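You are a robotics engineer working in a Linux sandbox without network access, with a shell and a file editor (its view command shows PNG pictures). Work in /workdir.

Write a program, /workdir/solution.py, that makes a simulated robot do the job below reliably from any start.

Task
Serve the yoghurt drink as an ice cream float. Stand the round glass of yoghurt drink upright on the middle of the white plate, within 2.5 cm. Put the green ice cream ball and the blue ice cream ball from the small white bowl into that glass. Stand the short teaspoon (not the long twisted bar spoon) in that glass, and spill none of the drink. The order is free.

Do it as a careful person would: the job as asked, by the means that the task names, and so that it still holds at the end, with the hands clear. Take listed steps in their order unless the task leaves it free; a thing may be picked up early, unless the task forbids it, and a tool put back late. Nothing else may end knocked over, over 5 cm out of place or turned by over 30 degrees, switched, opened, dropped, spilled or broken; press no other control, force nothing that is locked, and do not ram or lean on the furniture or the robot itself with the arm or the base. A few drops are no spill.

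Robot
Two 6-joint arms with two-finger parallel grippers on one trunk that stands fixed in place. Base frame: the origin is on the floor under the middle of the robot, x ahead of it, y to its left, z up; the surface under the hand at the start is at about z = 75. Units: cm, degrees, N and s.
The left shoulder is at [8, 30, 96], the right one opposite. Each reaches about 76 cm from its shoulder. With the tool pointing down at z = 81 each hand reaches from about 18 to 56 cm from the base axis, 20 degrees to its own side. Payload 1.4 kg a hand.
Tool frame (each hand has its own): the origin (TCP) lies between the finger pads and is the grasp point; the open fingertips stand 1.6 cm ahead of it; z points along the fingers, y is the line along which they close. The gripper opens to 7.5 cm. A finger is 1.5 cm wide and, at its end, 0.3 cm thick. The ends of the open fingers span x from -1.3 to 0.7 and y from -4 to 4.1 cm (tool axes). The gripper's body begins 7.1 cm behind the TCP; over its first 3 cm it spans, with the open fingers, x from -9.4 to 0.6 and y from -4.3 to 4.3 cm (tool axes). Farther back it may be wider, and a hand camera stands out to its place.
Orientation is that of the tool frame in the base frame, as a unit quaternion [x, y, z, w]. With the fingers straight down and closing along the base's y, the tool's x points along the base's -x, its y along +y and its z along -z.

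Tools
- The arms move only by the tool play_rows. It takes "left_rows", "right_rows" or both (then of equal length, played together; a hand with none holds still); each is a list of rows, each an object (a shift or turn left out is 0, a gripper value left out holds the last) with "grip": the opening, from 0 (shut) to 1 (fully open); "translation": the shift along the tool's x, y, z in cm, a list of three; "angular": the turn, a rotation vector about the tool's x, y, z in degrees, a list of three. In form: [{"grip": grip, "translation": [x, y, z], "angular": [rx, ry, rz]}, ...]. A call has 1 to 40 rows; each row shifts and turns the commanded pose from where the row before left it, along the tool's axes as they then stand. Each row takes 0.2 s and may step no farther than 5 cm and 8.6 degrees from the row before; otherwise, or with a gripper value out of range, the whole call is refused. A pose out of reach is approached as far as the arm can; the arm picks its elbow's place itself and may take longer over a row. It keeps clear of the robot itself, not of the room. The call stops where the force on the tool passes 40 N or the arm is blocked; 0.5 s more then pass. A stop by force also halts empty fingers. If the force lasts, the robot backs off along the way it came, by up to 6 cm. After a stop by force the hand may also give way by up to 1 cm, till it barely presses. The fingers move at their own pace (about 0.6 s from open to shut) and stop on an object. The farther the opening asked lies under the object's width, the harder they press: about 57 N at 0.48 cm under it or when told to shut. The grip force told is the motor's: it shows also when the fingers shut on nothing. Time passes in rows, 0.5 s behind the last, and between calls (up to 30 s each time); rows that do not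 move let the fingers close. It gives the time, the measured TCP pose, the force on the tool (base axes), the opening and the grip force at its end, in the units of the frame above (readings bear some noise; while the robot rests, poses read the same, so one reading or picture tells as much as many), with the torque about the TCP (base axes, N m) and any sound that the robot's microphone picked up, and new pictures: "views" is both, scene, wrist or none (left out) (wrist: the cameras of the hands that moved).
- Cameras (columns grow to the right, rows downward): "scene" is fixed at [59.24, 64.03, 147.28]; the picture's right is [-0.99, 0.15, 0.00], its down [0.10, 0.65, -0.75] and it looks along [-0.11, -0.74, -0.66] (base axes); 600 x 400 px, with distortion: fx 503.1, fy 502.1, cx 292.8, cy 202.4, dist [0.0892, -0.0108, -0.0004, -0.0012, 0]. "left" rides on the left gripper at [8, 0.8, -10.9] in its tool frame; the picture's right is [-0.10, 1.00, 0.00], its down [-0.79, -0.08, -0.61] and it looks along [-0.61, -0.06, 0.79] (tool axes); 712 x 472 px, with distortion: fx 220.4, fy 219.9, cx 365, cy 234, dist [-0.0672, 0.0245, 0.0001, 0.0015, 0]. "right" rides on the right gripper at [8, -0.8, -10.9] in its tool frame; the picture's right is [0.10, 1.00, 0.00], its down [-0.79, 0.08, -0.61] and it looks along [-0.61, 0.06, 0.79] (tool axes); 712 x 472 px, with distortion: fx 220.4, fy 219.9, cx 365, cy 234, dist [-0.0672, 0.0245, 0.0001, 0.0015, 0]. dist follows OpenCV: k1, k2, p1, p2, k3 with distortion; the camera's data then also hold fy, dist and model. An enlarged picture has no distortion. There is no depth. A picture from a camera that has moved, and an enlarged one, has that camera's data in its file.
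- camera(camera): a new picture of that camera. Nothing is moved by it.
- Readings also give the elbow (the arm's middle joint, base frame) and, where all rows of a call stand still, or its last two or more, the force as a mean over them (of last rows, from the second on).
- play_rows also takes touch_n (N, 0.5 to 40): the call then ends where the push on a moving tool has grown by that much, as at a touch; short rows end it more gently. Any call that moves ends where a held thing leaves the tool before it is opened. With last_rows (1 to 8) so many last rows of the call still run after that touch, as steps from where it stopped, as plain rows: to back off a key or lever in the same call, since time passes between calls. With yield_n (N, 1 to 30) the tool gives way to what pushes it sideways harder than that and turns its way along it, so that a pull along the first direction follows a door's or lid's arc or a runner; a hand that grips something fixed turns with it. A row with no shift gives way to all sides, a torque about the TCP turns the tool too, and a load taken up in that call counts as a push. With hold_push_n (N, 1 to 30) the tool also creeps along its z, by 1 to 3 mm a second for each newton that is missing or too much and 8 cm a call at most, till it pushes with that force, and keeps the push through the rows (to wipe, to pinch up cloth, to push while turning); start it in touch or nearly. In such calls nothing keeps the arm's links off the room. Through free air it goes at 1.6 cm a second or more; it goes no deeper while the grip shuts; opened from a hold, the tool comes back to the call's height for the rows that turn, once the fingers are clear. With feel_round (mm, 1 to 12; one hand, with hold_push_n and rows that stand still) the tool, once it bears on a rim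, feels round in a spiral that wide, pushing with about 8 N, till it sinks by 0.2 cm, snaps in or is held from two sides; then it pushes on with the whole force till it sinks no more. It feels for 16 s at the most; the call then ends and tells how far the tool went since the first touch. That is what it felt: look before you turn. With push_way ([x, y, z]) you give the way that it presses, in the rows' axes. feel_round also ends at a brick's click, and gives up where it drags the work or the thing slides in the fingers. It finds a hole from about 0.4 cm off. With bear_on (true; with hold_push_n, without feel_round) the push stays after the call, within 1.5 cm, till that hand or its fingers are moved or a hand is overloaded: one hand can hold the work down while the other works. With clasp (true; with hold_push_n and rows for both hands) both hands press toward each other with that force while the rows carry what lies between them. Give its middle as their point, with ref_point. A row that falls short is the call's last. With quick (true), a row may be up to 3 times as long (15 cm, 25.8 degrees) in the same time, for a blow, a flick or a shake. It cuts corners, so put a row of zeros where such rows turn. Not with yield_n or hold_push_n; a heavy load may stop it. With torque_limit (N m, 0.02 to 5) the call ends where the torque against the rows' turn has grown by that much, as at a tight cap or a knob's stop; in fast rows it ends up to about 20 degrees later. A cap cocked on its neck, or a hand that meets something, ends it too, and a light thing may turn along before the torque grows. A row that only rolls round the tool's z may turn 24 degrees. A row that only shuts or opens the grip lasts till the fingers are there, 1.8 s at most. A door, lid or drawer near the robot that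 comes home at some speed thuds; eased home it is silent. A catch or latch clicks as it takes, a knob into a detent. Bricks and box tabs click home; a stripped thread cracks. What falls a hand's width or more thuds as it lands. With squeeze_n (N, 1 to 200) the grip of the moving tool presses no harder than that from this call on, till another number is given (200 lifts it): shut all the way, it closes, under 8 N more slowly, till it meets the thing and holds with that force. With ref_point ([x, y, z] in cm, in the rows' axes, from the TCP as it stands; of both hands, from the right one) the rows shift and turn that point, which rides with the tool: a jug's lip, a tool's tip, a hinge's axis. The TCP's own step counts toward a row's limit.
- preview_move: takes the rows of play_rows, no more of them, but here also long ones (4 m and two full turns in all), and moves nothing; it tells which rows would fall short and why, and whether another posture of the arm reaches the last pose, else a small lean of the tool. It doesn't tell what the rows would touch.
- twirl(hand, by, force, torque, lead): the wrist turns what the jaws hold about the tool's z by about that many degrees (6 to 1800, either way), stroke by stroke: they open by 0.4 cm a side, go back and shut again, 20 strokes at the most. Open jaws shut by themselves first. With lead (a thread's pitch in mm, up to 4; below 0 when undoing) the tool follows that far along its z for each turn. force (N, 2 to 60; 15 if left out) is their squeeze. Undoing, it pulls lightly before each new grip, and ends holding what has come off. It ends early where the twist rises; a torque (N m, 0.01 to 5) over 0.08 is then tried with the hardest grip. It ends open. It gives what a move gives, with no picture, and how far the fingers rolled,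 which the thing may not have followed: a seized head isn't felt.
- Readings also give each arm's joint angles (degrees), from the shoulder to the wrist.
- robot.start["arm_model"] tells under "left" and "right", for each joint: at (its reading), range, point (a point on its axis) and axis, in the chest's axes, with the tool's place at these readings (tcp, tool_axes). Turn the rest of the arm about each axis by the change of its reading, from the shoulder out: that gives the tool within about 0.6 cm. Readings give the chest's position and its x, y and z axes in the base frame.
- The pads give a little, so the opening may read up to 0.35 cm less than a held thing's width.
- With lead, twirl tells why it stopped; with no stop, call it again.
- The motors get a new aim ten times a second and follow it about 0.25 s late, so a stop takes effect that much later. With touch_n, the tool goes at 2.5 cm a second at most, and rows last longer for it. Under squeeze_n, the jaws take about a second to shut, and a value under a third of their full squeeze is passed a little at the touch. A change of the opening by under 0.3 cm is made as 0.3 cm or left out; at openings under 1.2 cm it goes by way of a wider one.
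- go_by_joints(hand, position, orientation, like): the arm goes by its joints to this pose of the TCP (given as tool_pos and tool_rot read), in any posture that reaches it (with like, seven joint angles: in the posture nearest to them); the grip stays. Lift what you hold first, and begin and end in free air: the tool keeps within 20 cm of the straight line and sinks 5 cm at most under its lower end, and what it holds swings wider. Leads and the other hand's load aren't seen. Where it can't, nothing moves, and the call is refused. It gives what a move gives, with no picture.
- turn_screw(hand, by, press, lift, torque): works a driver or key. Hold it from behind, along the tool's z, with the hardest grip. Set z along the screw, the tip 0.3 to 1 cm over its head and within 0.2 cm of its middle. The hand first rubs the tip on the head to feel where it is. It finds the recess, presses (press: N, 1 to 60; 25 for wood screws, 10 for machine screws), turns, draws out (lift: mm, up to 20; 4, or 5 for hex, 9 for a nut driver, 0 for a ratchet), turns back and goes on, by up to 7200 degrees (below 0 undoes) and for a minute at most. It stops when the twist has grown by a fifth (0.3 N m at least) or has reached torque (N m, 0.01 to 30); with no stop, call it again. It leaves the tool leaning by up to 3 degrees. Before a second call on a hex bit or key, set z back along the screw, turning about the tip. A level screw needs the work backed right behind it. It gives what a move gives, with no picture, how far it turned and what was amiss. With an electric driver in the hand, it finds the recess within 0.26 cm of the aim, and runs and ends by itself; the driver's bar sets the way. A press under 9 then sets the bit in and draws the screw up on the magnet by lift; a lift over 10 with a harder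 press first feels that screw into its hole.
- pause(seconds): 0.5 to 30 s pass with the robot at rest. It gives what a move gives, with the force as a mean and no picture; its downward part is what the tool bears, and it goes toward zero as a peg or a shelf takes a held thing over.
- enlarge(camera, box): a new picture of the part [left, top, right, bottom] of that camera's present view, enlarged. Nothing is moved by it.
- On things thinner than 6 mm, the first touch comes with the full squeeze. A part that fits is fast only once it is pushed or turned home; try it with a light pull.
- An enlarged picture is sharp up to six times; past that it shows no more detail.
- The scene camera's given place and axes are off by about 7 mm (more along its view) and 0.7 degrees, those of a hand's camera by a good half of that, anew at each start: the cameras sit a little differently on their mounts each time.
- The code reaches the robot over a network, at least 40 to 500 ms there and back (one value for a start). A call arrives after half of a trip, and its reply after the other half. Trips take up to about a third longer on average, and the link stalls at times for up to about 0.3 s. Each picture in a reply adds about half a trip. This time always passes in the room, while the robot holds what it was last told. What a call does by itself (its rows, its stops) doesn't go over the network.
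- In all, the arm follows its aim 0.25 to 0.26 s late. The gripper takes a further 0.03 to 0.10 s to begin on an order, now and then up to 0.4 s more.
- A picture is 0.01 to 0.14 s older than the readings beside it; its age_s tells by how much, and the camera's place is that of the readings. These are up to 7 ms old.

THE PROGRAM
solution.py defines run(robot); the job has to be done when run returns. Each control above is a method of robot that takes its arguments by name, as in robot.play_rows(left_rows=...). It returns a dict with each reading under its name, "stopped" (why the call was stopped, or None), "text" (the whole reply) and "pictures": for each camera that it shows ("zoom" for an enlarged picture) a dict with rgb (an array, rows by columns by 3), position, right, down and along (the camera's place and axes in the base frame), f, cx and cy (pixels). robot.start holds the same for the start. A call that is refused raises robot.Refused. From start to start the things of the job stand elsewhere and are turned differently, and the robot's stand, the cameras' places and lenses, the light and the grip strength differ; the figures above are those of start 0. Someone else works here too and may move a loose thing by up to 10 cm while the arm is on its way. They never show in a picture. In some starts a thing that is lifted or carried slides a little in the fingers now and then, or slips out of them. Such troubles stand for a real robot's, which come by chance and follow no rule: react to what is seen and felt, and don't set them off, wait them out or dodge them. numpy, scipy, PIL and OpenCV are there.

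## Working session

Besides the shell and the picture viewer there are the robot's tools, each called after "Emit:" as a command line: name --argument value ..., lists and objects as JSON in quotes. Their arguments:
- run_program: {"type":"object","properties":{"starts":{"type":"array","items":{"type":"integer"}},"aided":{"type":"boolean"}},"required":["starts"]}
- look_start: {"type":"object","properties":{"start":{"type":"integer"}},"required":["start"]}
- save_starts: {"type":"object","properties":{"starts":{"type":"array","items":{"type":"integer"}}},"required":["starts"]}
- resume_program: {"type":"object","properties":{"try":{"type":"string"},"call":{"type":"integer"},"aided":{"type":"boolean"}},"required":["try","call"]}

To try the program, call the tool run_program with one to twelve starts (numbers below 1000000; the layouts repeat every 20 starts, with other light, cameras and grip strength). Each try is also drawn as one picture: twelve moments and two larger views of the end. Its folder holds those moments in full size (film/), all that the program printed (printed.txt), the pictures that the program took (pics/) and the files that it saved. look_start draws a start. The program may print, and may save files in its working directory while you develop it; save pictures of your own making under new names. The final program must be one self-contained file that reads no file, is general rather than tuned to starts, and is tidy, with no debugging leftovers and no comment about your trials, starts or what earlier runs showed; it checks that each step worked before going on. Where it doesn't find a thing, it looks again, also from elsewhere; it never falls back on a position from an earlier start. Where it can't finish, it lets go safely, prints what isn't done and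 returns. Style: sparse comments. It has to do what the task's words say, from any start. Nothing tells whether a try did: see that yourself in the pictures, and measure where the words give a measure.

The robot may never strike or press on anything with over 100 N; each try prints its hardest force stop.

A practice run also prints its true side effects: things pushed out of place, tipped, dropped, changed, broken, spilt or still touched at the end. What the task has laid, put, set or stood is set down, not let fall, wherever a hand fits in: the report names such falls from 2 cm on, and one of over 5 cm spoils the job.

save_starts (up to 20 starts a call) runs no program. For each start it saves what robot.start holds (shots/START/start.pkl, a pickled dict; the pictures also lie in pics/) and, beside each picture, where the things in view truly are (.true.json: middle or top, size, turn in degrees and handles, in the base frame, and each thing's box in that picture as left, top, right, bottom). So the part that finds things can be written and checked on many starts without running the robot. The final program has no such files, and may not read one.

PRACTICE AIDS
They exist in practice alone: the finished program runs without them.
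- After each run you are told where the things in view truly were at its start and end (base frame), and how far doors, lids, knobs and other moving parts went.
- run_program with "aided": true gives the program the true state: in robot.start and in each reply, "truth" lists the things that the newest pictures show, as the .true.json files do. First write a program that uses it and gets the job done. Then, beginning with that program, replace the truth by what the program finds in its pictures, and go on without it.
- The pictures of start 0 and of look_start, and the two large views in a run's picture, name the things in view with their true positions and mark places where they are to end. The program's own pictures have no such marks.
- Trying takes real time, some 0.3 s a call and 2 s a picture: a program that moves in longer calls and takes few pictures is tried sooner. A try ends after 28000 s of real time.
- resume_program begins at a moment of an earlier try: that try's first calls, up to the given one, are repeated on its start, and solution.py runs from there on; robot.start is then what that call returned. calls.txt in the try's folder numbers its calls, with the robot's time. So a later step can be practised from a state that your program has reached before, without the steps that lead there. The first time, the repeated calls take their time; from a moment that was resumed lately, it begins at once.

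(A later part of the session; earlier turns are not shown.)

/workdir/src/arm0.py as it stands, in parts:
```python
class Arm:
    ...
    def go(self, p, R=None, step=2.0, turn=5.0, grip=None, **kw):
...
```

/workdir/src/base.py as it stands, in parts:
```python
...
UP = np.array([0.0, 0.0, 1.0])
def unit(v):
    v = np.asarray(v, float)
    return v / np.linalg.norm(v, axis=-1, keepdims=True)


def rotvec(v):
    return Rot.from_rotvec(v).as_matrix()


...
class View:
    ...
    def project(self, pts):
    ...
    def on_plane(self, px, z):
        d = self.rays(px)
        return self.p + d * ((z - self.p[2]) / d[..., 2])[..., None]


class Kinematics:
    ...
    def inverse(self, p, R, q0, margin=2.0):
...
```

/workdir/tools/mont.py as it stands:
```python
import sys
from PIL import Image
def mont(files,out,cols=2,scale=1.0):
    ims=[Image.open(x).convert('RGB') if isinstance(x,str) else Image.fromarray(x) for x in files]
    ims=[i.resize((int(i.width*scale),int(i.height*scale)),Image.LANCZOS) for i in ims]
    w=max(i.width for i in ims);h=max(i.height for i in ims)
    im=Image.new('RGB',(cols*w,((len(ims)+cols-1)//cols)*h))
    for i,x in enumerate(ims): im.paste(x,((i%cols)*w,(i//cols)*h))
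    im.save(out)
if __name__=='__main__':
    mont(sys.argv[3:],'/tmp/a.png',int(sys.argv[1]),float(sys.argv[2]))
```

View /tmp/a.png

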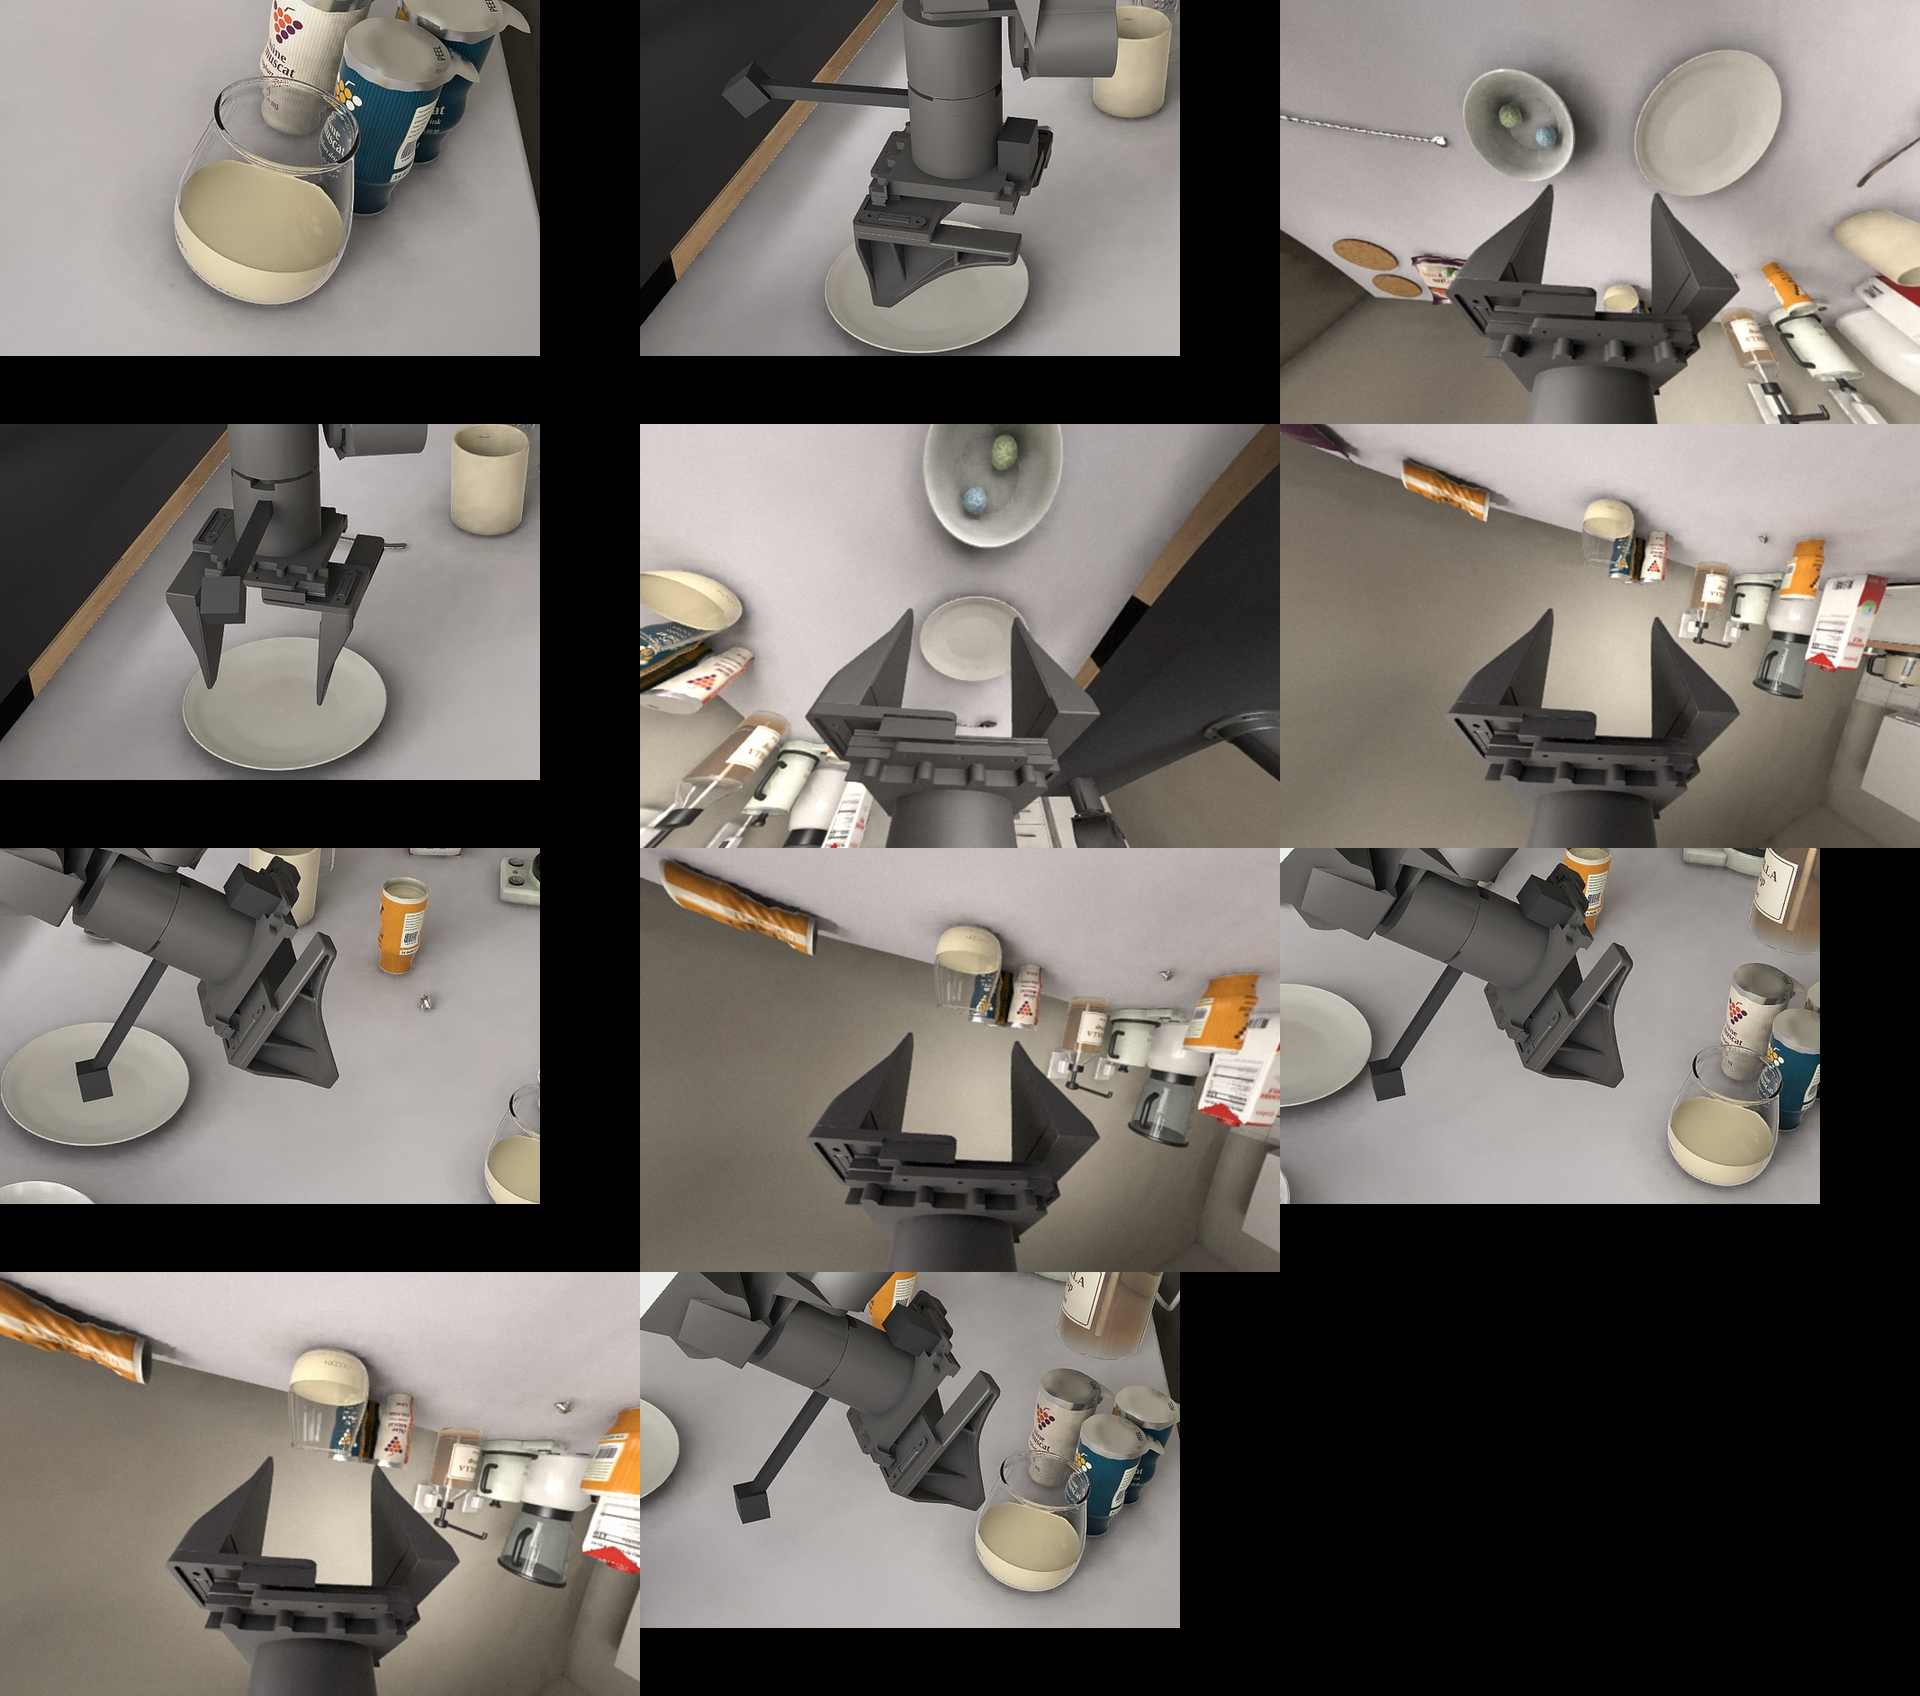

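```bash
cd /workdir && cat > tools/util.py <<'E'
import sys,json,pickle,glob,os
sys.path.insert(0,'/workdir/src')
import numpy as np,cv2
from PIL import Image
from base import *
np.set_printoptions(precision=2,suppress=True,linewidth=180)
def loadpic(f):
    f=f[:-4] if f.endswith('.png') else f
    d=json.load(open(f+'.json')); d['rgb']=np.array(Image.open(f+'.png').convert('RGB')); return d
def load(f): return View(loadpic(f))
def draw(im,px,col=(255,0,0),s=1,closed=False):
    px=(np.asarray(px)+0.5)*s-0.5
    cv2.polylines(im,[np.round(px*16).astype(np.int32).reshape(-1,1,2)],closed,col,1,cv2.LINE_AA,4)
def dots(im,px,col=(255,0,0),s=1,r=1):
    for p in np.asarray(px).reshape(-1,2):
        p=(p+0.5)*s-0.5
        if np.all(np.abs(p)<1e5): cv2.circle(im,(int(round(p[0])),int(round(p[1]))),r,col,-1)
def big(im,s): return cv2.resize(im,None,fx=s,fy=s,interpolation=cv2.INTER_CUBIC)
def save(im,f='/tmp/a.png'): Image.fromarray(im).save(f)
def circ(c,r,n=90):
    a=np.linspace(0,2*np.pi,n); return np.c_[c[0]+r*np.cos(a),c[1]+r*np.sin(a),np.full(n,c[2])]
E
cat > /tmp/g.py <<'E'
import sys; sys.path.insert(0,'/workdir/tools')
from util import *
V=load('/workdir/runs/004_start3/pics/001_zoom')
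im=big(V.rgb,3)[180:1080,500:1300].copy()
for x in range(200,440,20): cv2.line(im,(x*3-500+1,0),(x*3-500+1,8),(255,0,0)); cv2.putText(im,str(x),(x*3-500-10,20),0,0.4,(255,0,0))
for y in range(60,360,20): cv2.line(im,(0,y*3-180+1),(8,y*3-180+1),(255,0,0)); cv2.putText(im,str(y),(10,y*3-180+5),0,0.4,(255,0,0))
V2=load('/workdir/runs/004_start3/pics/017_right')
im2=big(V2.rgb[70:250,290:450],5)
save(np.hstack([im,im2]))
E
python3 /tmp/g.py
```

```text
(no output)
```

View /tmp/a.png

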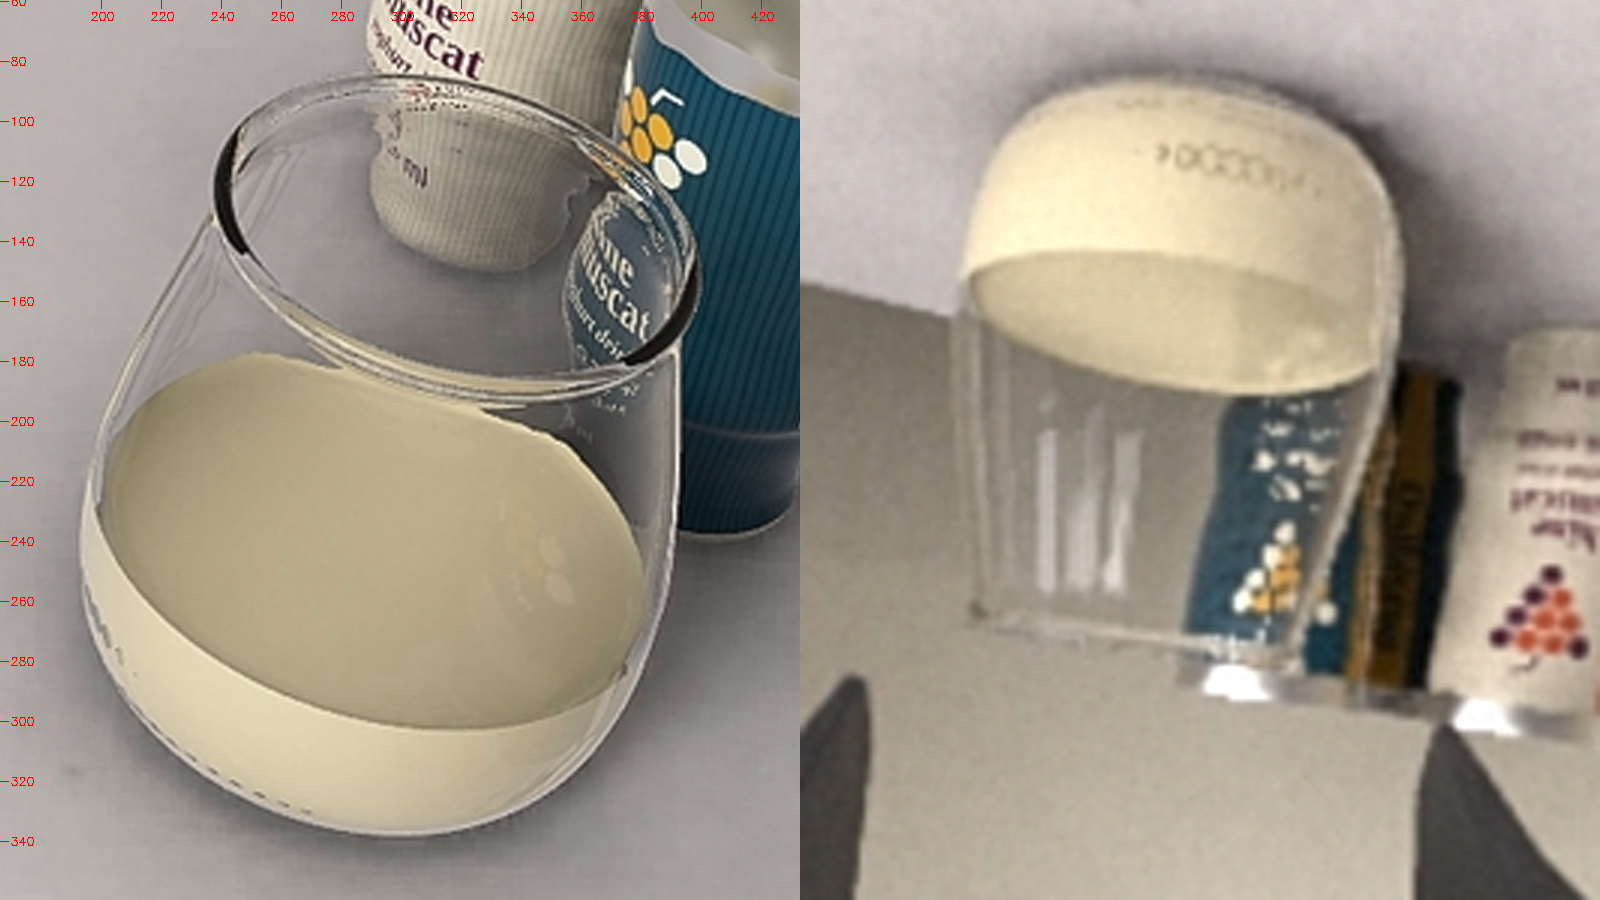

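```bash
cd /workdir && cat > /tmp/g.py <<'E'
import sys; sys.path.insert(0,'/workdir/tools')
from util import *
from scipy.interpolate import PchipInterpolator
V=load('/workdir/runs/004_start3/pics/001_zoom')
f=lambda P:(np.array(P,float)+[500,180]+0.5)/3-0.5
rim=f([(213,180),(225,140),(260,105),(320,80),(390,73),(470,82),(540,105),(620,150),(680,215),(702,275),(692,322),(217,215)])
sil=f([(170,285),(130,355),(100,425),(83,500),(80,550),(90,620),(130,700),(200,775),(300,826),(400,838),(500,820),(600,750),(650,660),(675,560),(682,450),(680,360)])
liq=f([(97,510),(130,575),(200,645),(300,700),(400,725),(480,729),(560,712),(620,675)])
Z=np.array([0,0.5,1.5,3,4.5,6,7.5,9.0])
def prof(x): return PchipInterpolator(Z,np.r_[2.45,x[3:10]])
def res(x):
    c=np.r_[x[:2],0]
    r1=np.linalg.norm(V.on_plane(rim,84.1)[:,:2]-x[:2],axis=1)-x[2]
    zs=np.linspace(0,9,181); P=prof(x)(zs)
    D=np.array([np.linalg.norm(V.on_plane(sil,75+z)[:,:2]-x[:2],axis=1)-r for z,r in zip(zs,P)]).min(0)
    r3=np.linalg.norm(V.on_plane(liq,75+x[10])[:,:2]-x[:2],axis=1)-(prof(x)(x[10])-0.0)
    return np.r_[r1,D,r3,0.03*np.diff(np.r_[2.45,x[4:10]],2),0.02*(x[3]-3.0)]
s=least_squares(res,[75.2,-5.9,3.3,3,3.7,4,4,3.8,3.5,3.3,4]);print(s.x,np.abs(s.fun).max(),s.fun)
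im=big(V.rgb,3)
x=s.x
draw(im,V.project(circ([x[0],x[1],84.1],x[2])),s=3)
draw(im,V.project(circ([x[0],x[1],75+x[10]],prof(x)(x[10]))),s=3)
for z in Z: draw(im,V.project(circ([x[0],x[1],75+z],prof(x)(z))),(0,0,255),s=3)
save(im[180:1080,500:1300])
E
python3 /tmp/g.py
```

```text
[74.7  -7.31  3.33  3.57  3.94  4.1   3.97  3.69  3.3   3.27  3.38] 0.09009428700658395 [ 0.01  0.04  0.04  0.04  0.02  0.02 -0.02 -0.03 -0.05 -0.03 -0.03 -0.02 -0.02 -0.01  0.   -0.    0.01 -0.04 -0.09  0.02  0.08  0.01 -0.02  0.04  0.02  0.02  0.02  0.   -0.01
 -0.02 -0.01  0.02  0.    0.02 -0.   -0.04 -0.04 -0.01 -0.   -0.    0.01  0.01]
```

View /tmp/a.png

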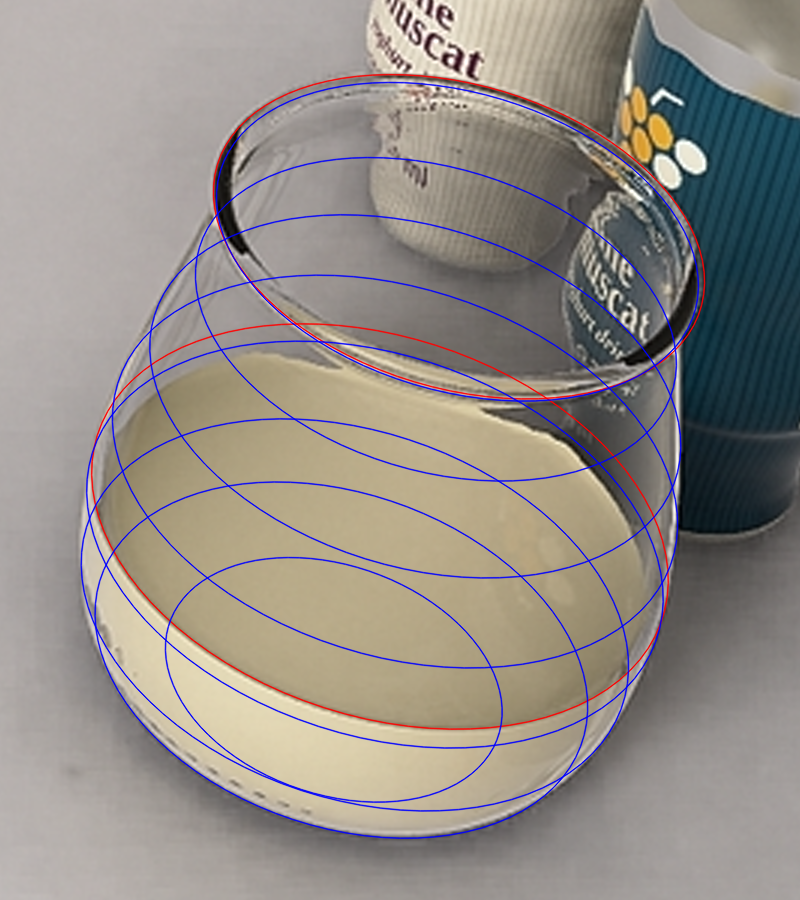

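```bash
cd /workdir && cat > tools/pose.py <<'E'
from util import *
from scipy.ndimage import map_coordinates, gaussian_filter
import copy
def moved(V,x,pivot=None):
    W=copy.copy(V); Q=rotvec(x[:3]); pivot=V.p if pivot is None else pivot
    W.R=Q@V.R; W.p=pivot+Q@(V.p-pivot)+x[3:6]; return W
def truth(s):
    T={}
    for c in ('scene','left','right'):
        for t in json.load(open(f'/workdir/shots/{s}/pics/000_{c}.true.json'))['things']: T.setdefault(t['name'],t)
    return T
def gradimg(rgb,sig):
    L=np.log(rgb.astype(np.float32).mean(2)+15)
    return gaussian_filter(L,sig,order=(0,1)),gaussian_filter(L,sig,order=(1,0))
def samp(I,px): return map_coordinates(I,[px[...,1],px[...,0]],order=1,mode='constant')
def curves(V,C):
    P=[];N=[]
    for c,r in C:
        pts=circ(c,r,61)[:-1]; px=V.project(pts); out=V.project(c+(pts-c)*1.02)-px
        t=np.roll(px,-1,0)-np.roll(px,1,0); n=unit(np.c_[t[:,1],-t[:,0]]); n*=np.sign((n*out).sum(1))[:,None]
        P.append(px);N.append(n)
    return np.vstack(P),np.vstack(N)
def fitpose(V,C,pivot,extra=None):
    from scipy.optimize import minimize
    best=None
    G=gradimg(V.rgb,2.5)
    def score(x,G):
        px,n=curves(moved(V,x,pivot),C)
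        g=-(samp(G[0],px)*n[:,0]+samp(G[1],px)*n[:,1])
        return -np.tanh(g*60).mean()
    cand=[]
    for a in np.arange(-8,9,1.5):
        for b in np.arange(-8,9,1.5):
            for c in np.arange(-8,9,2):
                x=np.r_[np.radians([a,b,c]),0,0,0]; cand.append((score(x,G),x))
    cand.sort(key=lambda t:t[0])
    out=[]
    for _,x in cand[:4]:
        for rng,sig in ((7,1.5),(5,1.2),(3,1.0),(2,0.8),(2,0.8)):
            G1=gradimg(V.rgb,sig)
            px,n=curves(moved(V,x,pivot),C); o=np.arange(-rng,rng+.01,0.25)
            S=px[:,None]+n[:,None]*o[None,:,None]
            g=-(samp(G1[0],S)*n[:,:1]+samp(G1[1],S)*n[:,1:])
            k=g.argmax(1); w=np.tanh(g.max(1).clip(0)*60)*(k>0)*(k<len(o)-1); E=px+n*o[k][:,None]
            f=lambda x:np.r_[w*((curves(moved(V,x,pivot),C)[0]-E)*n).sum(1),x[3:]*0.3]
            x=least_squares(f,x,loss='cauchy',f_scale=0.5,x_scale=[.03]*3+[1]*3).x
        out.append((score(x,G1),x))
    out.sort(key=lambda t:t[0])
    return out[0]
def circles(T):
    g=lambda n,z:np.r_[T[n]['centre'][:2],z]
    return [(g('side plate',76.9),8.42),(g('small bowl',79.6),5.8)]
if __name__=='__main__':
    from mont import mont
    ims=[]
    for s in range(0,20):
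        d=pickle.load(open(f'/workdir/shots/{s}/start.pkl','rb')); T=truth(s)
        for h in ('right','left'):
            V=View(d['pictures'][h]); piv=np.array(d[h+'_tool_pos'])
            C=circles(T)
            sc,x=fitpose(V,C,piv)
            print(s,h,round(sc,2),np.degrees(x[:3]),x[3:],'cam shift',moved(V,x,piv).p-V.p)
            im=V.rgb.copy()
            for c,r in C: draw(im,V.project(circ(c,r)),(255,0,0)); draw(im,moved(V,x,piv).project(circ(c,r)),(0,200,0))
            ims.append(im[:300])
    mont(ims[:12],'/tmp/a.png',3,0.9)
E
cd tools && time python3 pose.py
```

```text
0 right -0.63 [-0.16 -3.02  0.45] [-0.26  1.07  0.46] cam shift [-0.82  1.04  0.04]
0 left -0.36 [-3.46 -1.23  1.07] [-0.54  1.01 -0.85] cam shift [-0.79  1.51 -1.1 ]
1 right -0.56 [ 1.67 -1.56 -0.15] [ 0.05  0.65 -0.26] cam shift [-0.25  0.35 -0.5 ]
1 left -0.24 [ 0.19 -2.94 -9.39] [ 4.97 -0.31  0.61] cam shift [4.64 0.99 0.2 ]
2 right -0.78 [ 1.23  1.05 -0.91] [-0.18  0.3  -0.47] cam shift [-0.    0.19 -0.35]
2 left -0.4 [ 0.95  2.91 -8.68] [ 7.1  -1.09 -0.15] cam shift [ 7.86 -0.1   0.26]
3 right -0.53 [-0.04  0.33  3.36] [ 0.08  0.42 -0.05] cam shift [ 0.21 -0.03 -0.  ]
3 left -0.27 [ -5.33  -0.18 -10.87] [-1.73  2.36 -1.37] cam shift [-1.37  4.88 -1.58]
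4 right -0.5 [1.03 4.28 1.77] [ 1.57 -2.87  0.82] cam shift [ 2.44 -3.31  1.37]
4 left -0.36 [ 4.79 12.91 -8.8 ] [ 4.69  4.65 -0.39] cam shift [7.47 4.68 1.17]
5 right -0.23 [ 7.2  19.76  5.03] [5.15 2.18 3.87] cam shift [9.41 0.16 5.72]
5 left -0.3 [ 1.98  4.18 -0.61] [-4.99  1.04 -0.25] cam shift [-4.16  0.73  0.33]
6 right -0.75 [-2.33  0.77  2.51] [ 0.15 -0.31 -0.22] cam shift [ 0.33 -0.21 -0.09]
6 left -0.46 [1.94 0.1  0.13] [-0.19  0.73 -1.02] cam shift [-0.17  0.34 -0.99]
7 right -0.6 [-0.79  1.2  -1.41] [-0.16 -0.69  1.  ] cam shift [ 0.05 -0.35  1.18]
7 left -0.37 [ -0.06   5.09 -10.92] [5.93 1.2  0.12] cam shift [7.2  2.71 0.82]
8 right -0.81 [-0.62 -0.06  2.23] [-0.04 -0.03  0.09] cam shift [-0.02 -0.22  0.09]
8 left -0.52 [  0.61  -1.52 -13.23] [ 8.95 -1.44  1.23] cam shift [9.04 0.27 1.04]
9 right -0.35 [-4.43  8.04 -1.32] [-0.54  0.67 -1.75] cam shift [ 1.05  1.71 -0.73]
9 left -0.28 [-3.86 -1.84  3.27] [-0.56  2.66  0.8 ] cam shift [-0.96  2.92  0.47]
10 right -0.7 [-0.52 -2.19 -2.88] [-0.74  0.39  0.21] cam shift [-1.18  0.91 -0.1 ]
10 left -0.48 [0.17 2.27 3.38] [-0.17  0.16  0.32] cam shift [ 0.24 -0.33  0.63]
11 right -0.89 [-1.26  5.55  2.27] [ 0.45 -0.75  0.39] cam shift [ 1.55 -0.82  1.16]
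11 left -0.41 [-0.61 -0.63 -8.66] [ 6.   -0.16 -0.57] cam shift [ 6.11  1.16 -0.67]
12 right -0.66 [-0.9  -2.39  0.36] [0.46 1.11 0.46] cam shift [0.02 1.22 0.13]
12 left -0.39 [ 0.86  0.51 -1.77] [-0.33  0.42 -0.58] cam shift [-0.21  0.5  -0.5 ]
13 right -0.63 [ 0.28 -3.53 -1.18] [-0.05 -0.42 -0.14] cam shift [-0.72 -0.31 -0.65]
13 left -0.24 [10.93  1.24 -6.24] [-2.22 -1.39 -2.82] cam shift [-1.95 -2.67 -2.61]
14 right -0.83 [ 0.19 -2.62  0.27] [ 0.39  0.45 -0.24] cam shift [-0.09  0.38 -0.62]
14 left -0.3 [ 5.52  2.02 10.26] [-4.9  -2.31  2.52] cam shift [-4.45 -4.79  2.77]
15 right -0.54 [-3.35 -0.45 -0.34] [-0.41 -0.78  0.02] cam shift [-0.49 -0.11 -0.01]
15 left -0.46 [ 1.54  0.38 -2.23] [-0.21  0.16  0.51] cam shift [-0.11  0.18  0.58]
16 right -0.64 [-0.43  1.83 -0.16] [ 0.45 -0.18 -0.63] cam shift [ 0.8  -0.08 -0.38]
16 left -0.35 [ 3.61 -2.03 -9.34] [ 1.16  1.29 -1.03] cam shift [ 0.96  1.95 -1.25]
17 right -0.74 [ 1.16 -0.53  0.8 ] [-0.54  0.31  0.87] cam shift [-0.63 -0.02  0.77]
17 left -0.58 [ 4.38 -1.45  1.94] [-0.06  1.25 -0.46] cam shift [-0.35  0.14 -0.64]
18 right -0.72 [-2.98  1.9   1.92] [ 0.03 -0.51 -0.18] cam shift [ 0.41 -0.2   0.11]
18 left -0.45 [ 1.42  0.68 -7.04] [ 4.28 -0.58  0.54] cam shift [4.54 0.12 0.66]
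19 right -0.73 [-0.33 -0.08  3.88] [0.13 0.49 0.28] cam shift [ 0.19 -0.01  0.28]
19 left -0.19 [ 9.21  3.04 -6.88] [-2.51 -0.61  4.68] cam shift [-1.86 -1.45  5.18]
real	0m39.145s
user	0m38.770s
sys	0m0.476s
```

View /tmp/a.png

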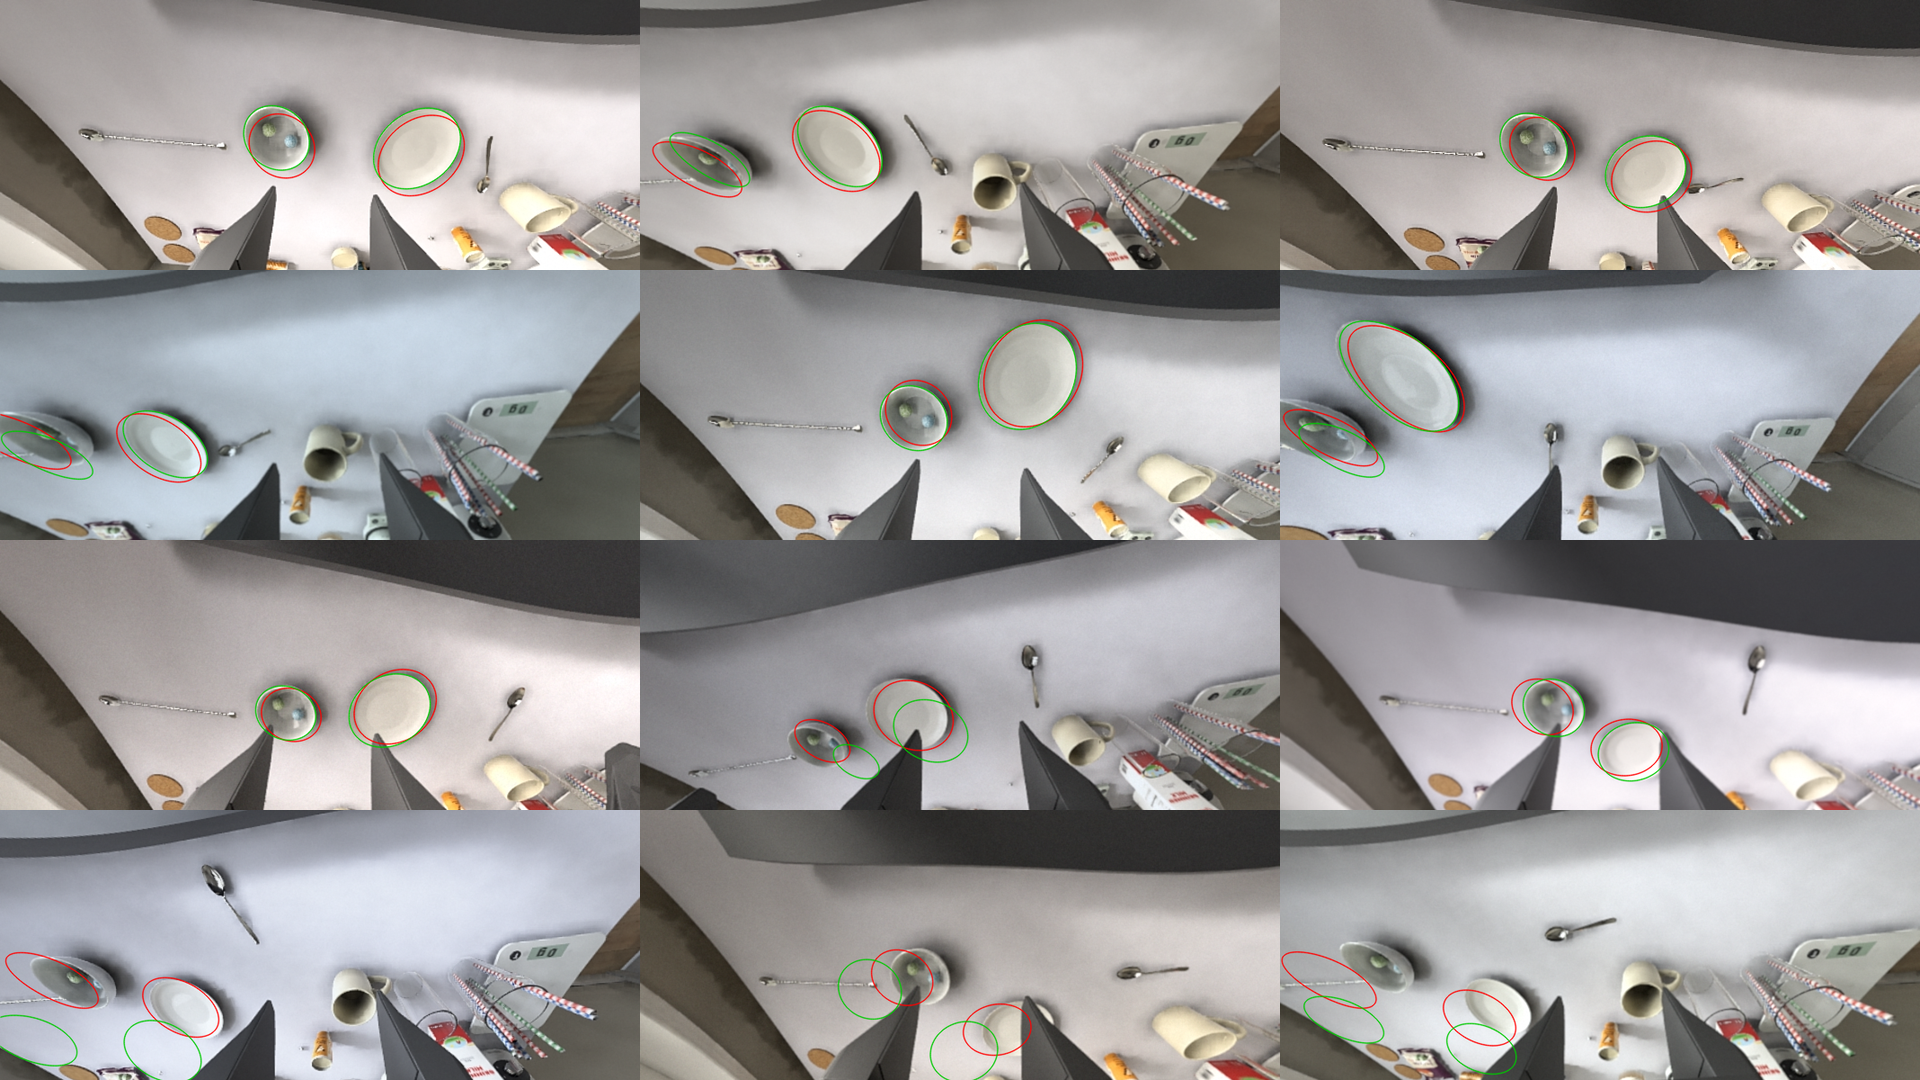

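```bash
cd /workdir && cat > src/e3.py <<'E'

def run(robot):
    np.set_printoptions(precision=2, suppress=True, linewidth=200)
    s = robot.start
    V = View(s['pictures']['scene'])
    def zoom(p, w):
        cx, cy = V.project(p)
        cx = np.clip(cx, w, 599 - w); cy = np.clip(cy, w / 1.5, 399 - w / 1.5)
        return robot.enlarge(camera='scene', box=[int(cx-w), int(cy-w/1.5), int(cx+w), int(cy+w/1.5)])
    A = Arm(robot, 'right')
    p = np.array([48, -25, 103.])
    d = unit(p - V.p)
    z = unit(np.cross(d, UP)); z = z * np.sign(z[0])
    y = d; x = np.cross(y, z)
    R = np.c_[x, y, z]
    print(R, A.kin.inverse(p, R, A.q))
    log = []
    A.go(p, R); A.go(p, R)
    zoom(A.p - 3 * z - 2 * x, 100); log.append((A.p, A.R))
    R2 = R @ rotvec([0, 0, np.pi / 2])
    R3 = R @ rotvec([0, 0, -np.pi / 2])
    print(A.kin.inverse(p, R2, A.q), A.kin.inverse(p, R3, A.q))
    R2 = R2 if A.kin.inverse(p, R2, A.q)[1] < 0.1 else R3
    A.go(p, R2); A.go(p, R2)
    zoom(A.p - 3 * z, 130); log.append((A.p, A.R))
    robot.enlarge(camera='right', box=[260, 160, 460, 290])
    for g in (0.32, 0.0):
        A.go(p, R2, grip=g); A.go(p, R2)
        zoom(A.p - 3 * z, 100); log.append((A.p, A.R))
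        robot.enlarge(camera='right', box=[260, 160, 460, 290])
    pickle.dump(log, open('log.pkl', 'wb'))
E
(echo import pickle; cat src/base.py src/arm0.py src/e3.py) > solution.py
```

```text
(no output)
```

Emit:
run_program --starts '[2]'

```text
start 2: the program ran to its end; ended at 22 s after 15 calls; force stops 0; side effects: none; picture: runs/005_start2/film.png
truly, at the start (base frame, cm): round glass middle [70.2, -5.9, 79.6], turned -90.0 degrees; side plate middle [26.8, -4.8, 76.0], turned -89.0 degrees; green ice cream ball middle [33.0, -26.0, 76.7], turned -90.0 degrees; blue ice cream ball middle [35.0, -22.0, 76.7], turned -90.0 degrees; teaspoon middle [42.2, 17.7, 75.7], turned 167.0 degrees; glass top [70.2, -5.9, 75.4], turned -90.0 degrees; mug middle [42.0, 34.5, 79.7], turned 110.0 degrees; small bowl middle [34.0, -24.0, 77.3], turned -90.0 degrees; tall glass middle [44.0, 45.0, 82.5], turned -90.0 degrees; paper straw middle [42.3, 53.1, 85.8], turned -84.0 degrees; paper straw middle [43.5, 53.5, 85.8], turned -50.0 degrees; paper straw middle [44.3, 54.1, 85.8], turned -37.0 degrees; paper straw middle [44.7, 54.8, 85.8], turned -26.0 degrees; paper straw middle [39.5, 58.0, 85.8], turned 145.0 degrees; paper straw middle [45.0, 55.7, 85.8], turned -14.0 degrees; paper straw middle [40.2, 58.6, 85.8], turned 134.0 degrees
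truly, at the end (base frame, cm): round glass middle [70.2, -5.9, 79.6], turned -90.0 degrees; side plate middle [26.8, -4.8, 76.0], turned -89.0 degrees; green ice cream ball middle [33.0, -26.0, 76.7], turned -90.0 degrees; blue ice cream ball middle [35.0, -22.0, 76.7], turned -90.0 degrees; teaspoon middle [42.2, 17.7, 75.7], turned 167.0 degrees; mug middle [42.0, 34.5, 79.7], turned 110.0 degrees; small bowl middle [34.0, -24.0, 77.3], turned -90.0 degrees; tall glass middle [44.0, 45.0, 82.5], turned -90.0 degrees; paper straw middle [42.3, 53.1, 85.8], turned -84.0 degrees; paper straw middle [43.5, 53.5, 85.8], turned -50.0 degrees; paper straw middle [44.3, 54.1, 85.8], turned -37.0 degrees; paper straw middle [44.7, 54.8, 85.8], turned -26.0 degrees; paper straw middle [39.5, 58.0, 85.8], turned 145.0 degrees; paper straw middle [45.0, 55.7, 85.8], turned -14.0 degrees; crumpled foil lid middle [67.1, -31.1, 75.4], turned -88.0 degrees; paper straw middle [40.2, 58.6, 85.8], turned 134.0 degrees
[[ 0.14 -0.18  0.97]
 [-0.59  0.78  0.23]
 [-0.8  -0.6  -0.  ]] (array([  8.64,  -8.04, 150.1 , -52.06,  85.57, -37.04]), 0.0026688299873757525)
right go [ 48. -25. 103.] err [0.09 0.04 0.49] [ 0.6  -0.35 -0.24] q [  8.8  -8.4 149.6 -51.6  85.9 -36.5] F [0.8 0.7 3.9] w 7.5 None []
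right go [ 48. -25. 103.] err [0.11 0.   0.47] [ 0.6  -0.35 -0.24] q [  8.7  -8.4 149.6 -51.7  85.9 -36.5] F [0.3 0.8 2.3] w 7.5 None []
(array([ -4.67,  -3.48, 148.72, -55.23,  72.27,  52.96]), 0.0018512271948538843) (array([  10.74,    7.54,  156.29,  -73.83,   87.68, -116.  ]), 3.94559966467034)
right go [ 48. -25. 103.] err [0.05 0.04 0.37] [-0.35 -0.53 -0.41] q [ -4.4  -4.  148.6 -55.   73.   52.7] F [-0.6  1.4  2.7] w 7.5 None []
right go [ 48. -25. 103.] err [0.05 0.03 0.37] [-0.35 -0.53 -0.41] q [ -4.4  -4.  148.6 -55.   73.   52.7] F [-0.4  1.1  3.4] w 7.5 None []
right go [ 48. -25. 103.] err [0.01 0.   0.32] [-0.19 -0.37 -0.16] q [ -4.6  -4.  148.6 -54.9  72.5  52.7] F [0.1 0.1 0.4] w 2.42 None []
right go [ 48. -25. 103.] err [0.01 0.   0.32] [-0.19 -0.37 -0.16] q [ -4.6  -4.  148.6 -54.9  72.5  52.7] F [-0.8  0.7  1.2] w 2.42 None []
right go [ 48. -25. 103.] err [ 0.06 -0.04  0.28] [-0.09 -0.54 -0.16] q [ -4.6  -3.6 148.7 -55.6  72.5  52.9] F [ 0.8 -0.2  2.1] w 0.0 None []
right go [ 48. -25. 103.] err [ 0.06 -0.04  0.27] [-0.09 -0.54 -0.16] q [ -4.6  -3.6 148.7 -55.6  72.5  52.9] F [-0.3  0.2  1.5] w 0.0 None []
```

```bash
cd /workdir/runs/005_start2 && python3 ../../tools/mont.py 3 1 $(ls pics/*zoom.png)
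```

```text
(no output)
```

View /tmp/a.png

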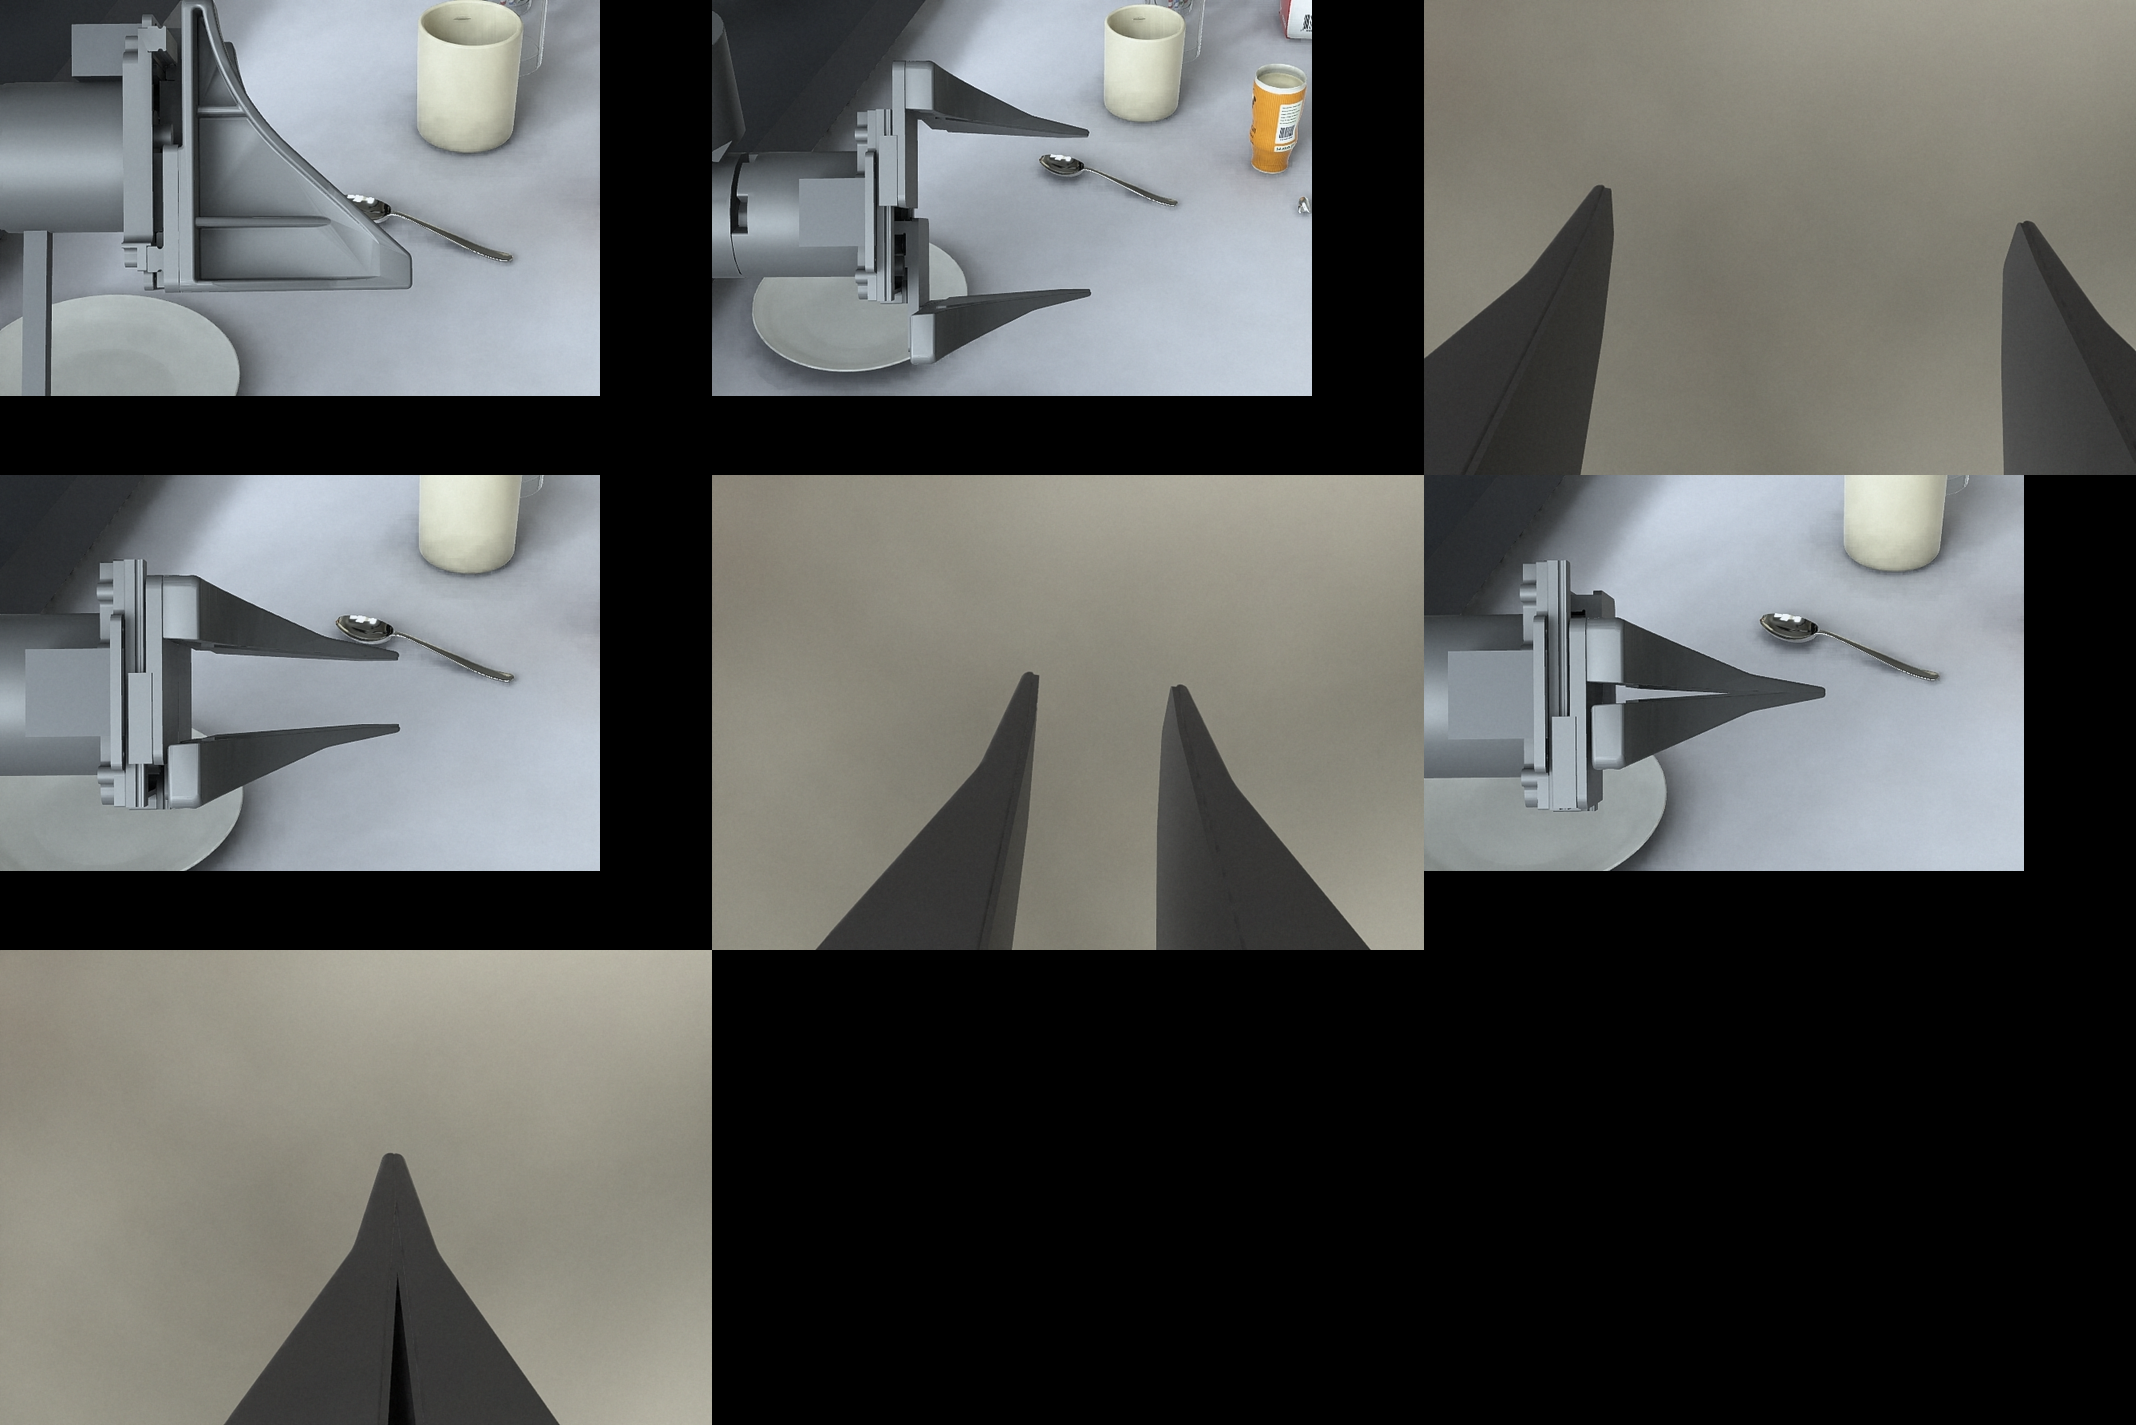

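```bash
cd /workdir && cat > /tmp/p.py <<'E'
import sys; sys.path.insert(0,'/workdir/tools')
from util import *
from mont import mont
ims=[]
for s in (9,13,8,16):
    V=load(f'/workdir/shots/{s}/pics/000_scene')
    im=(255*(V.rgb/255.)**0.55).astype(np.uint8); im=big(im,1.5)
    X,Y,Z0,Z1=16,40,81,85
    def seg(a,b,c): draw(im,V.project(np.linspace(a,b,20)),c,1.5)
    for z,c in((Z1,(255,0,0)),(Z0,(0,255,0))):
        seg([X,-Y,z],[X,Y,z],c); seg([X,Y,z],[-10,Y,z],c); seg([X,-Y,z],[-10,-Y,z],c)
    ims.append(im)
mont(ims,'/tmp/a.png',2,1)
E
python3 /tmp/p.py
```

```text
(no output)
```

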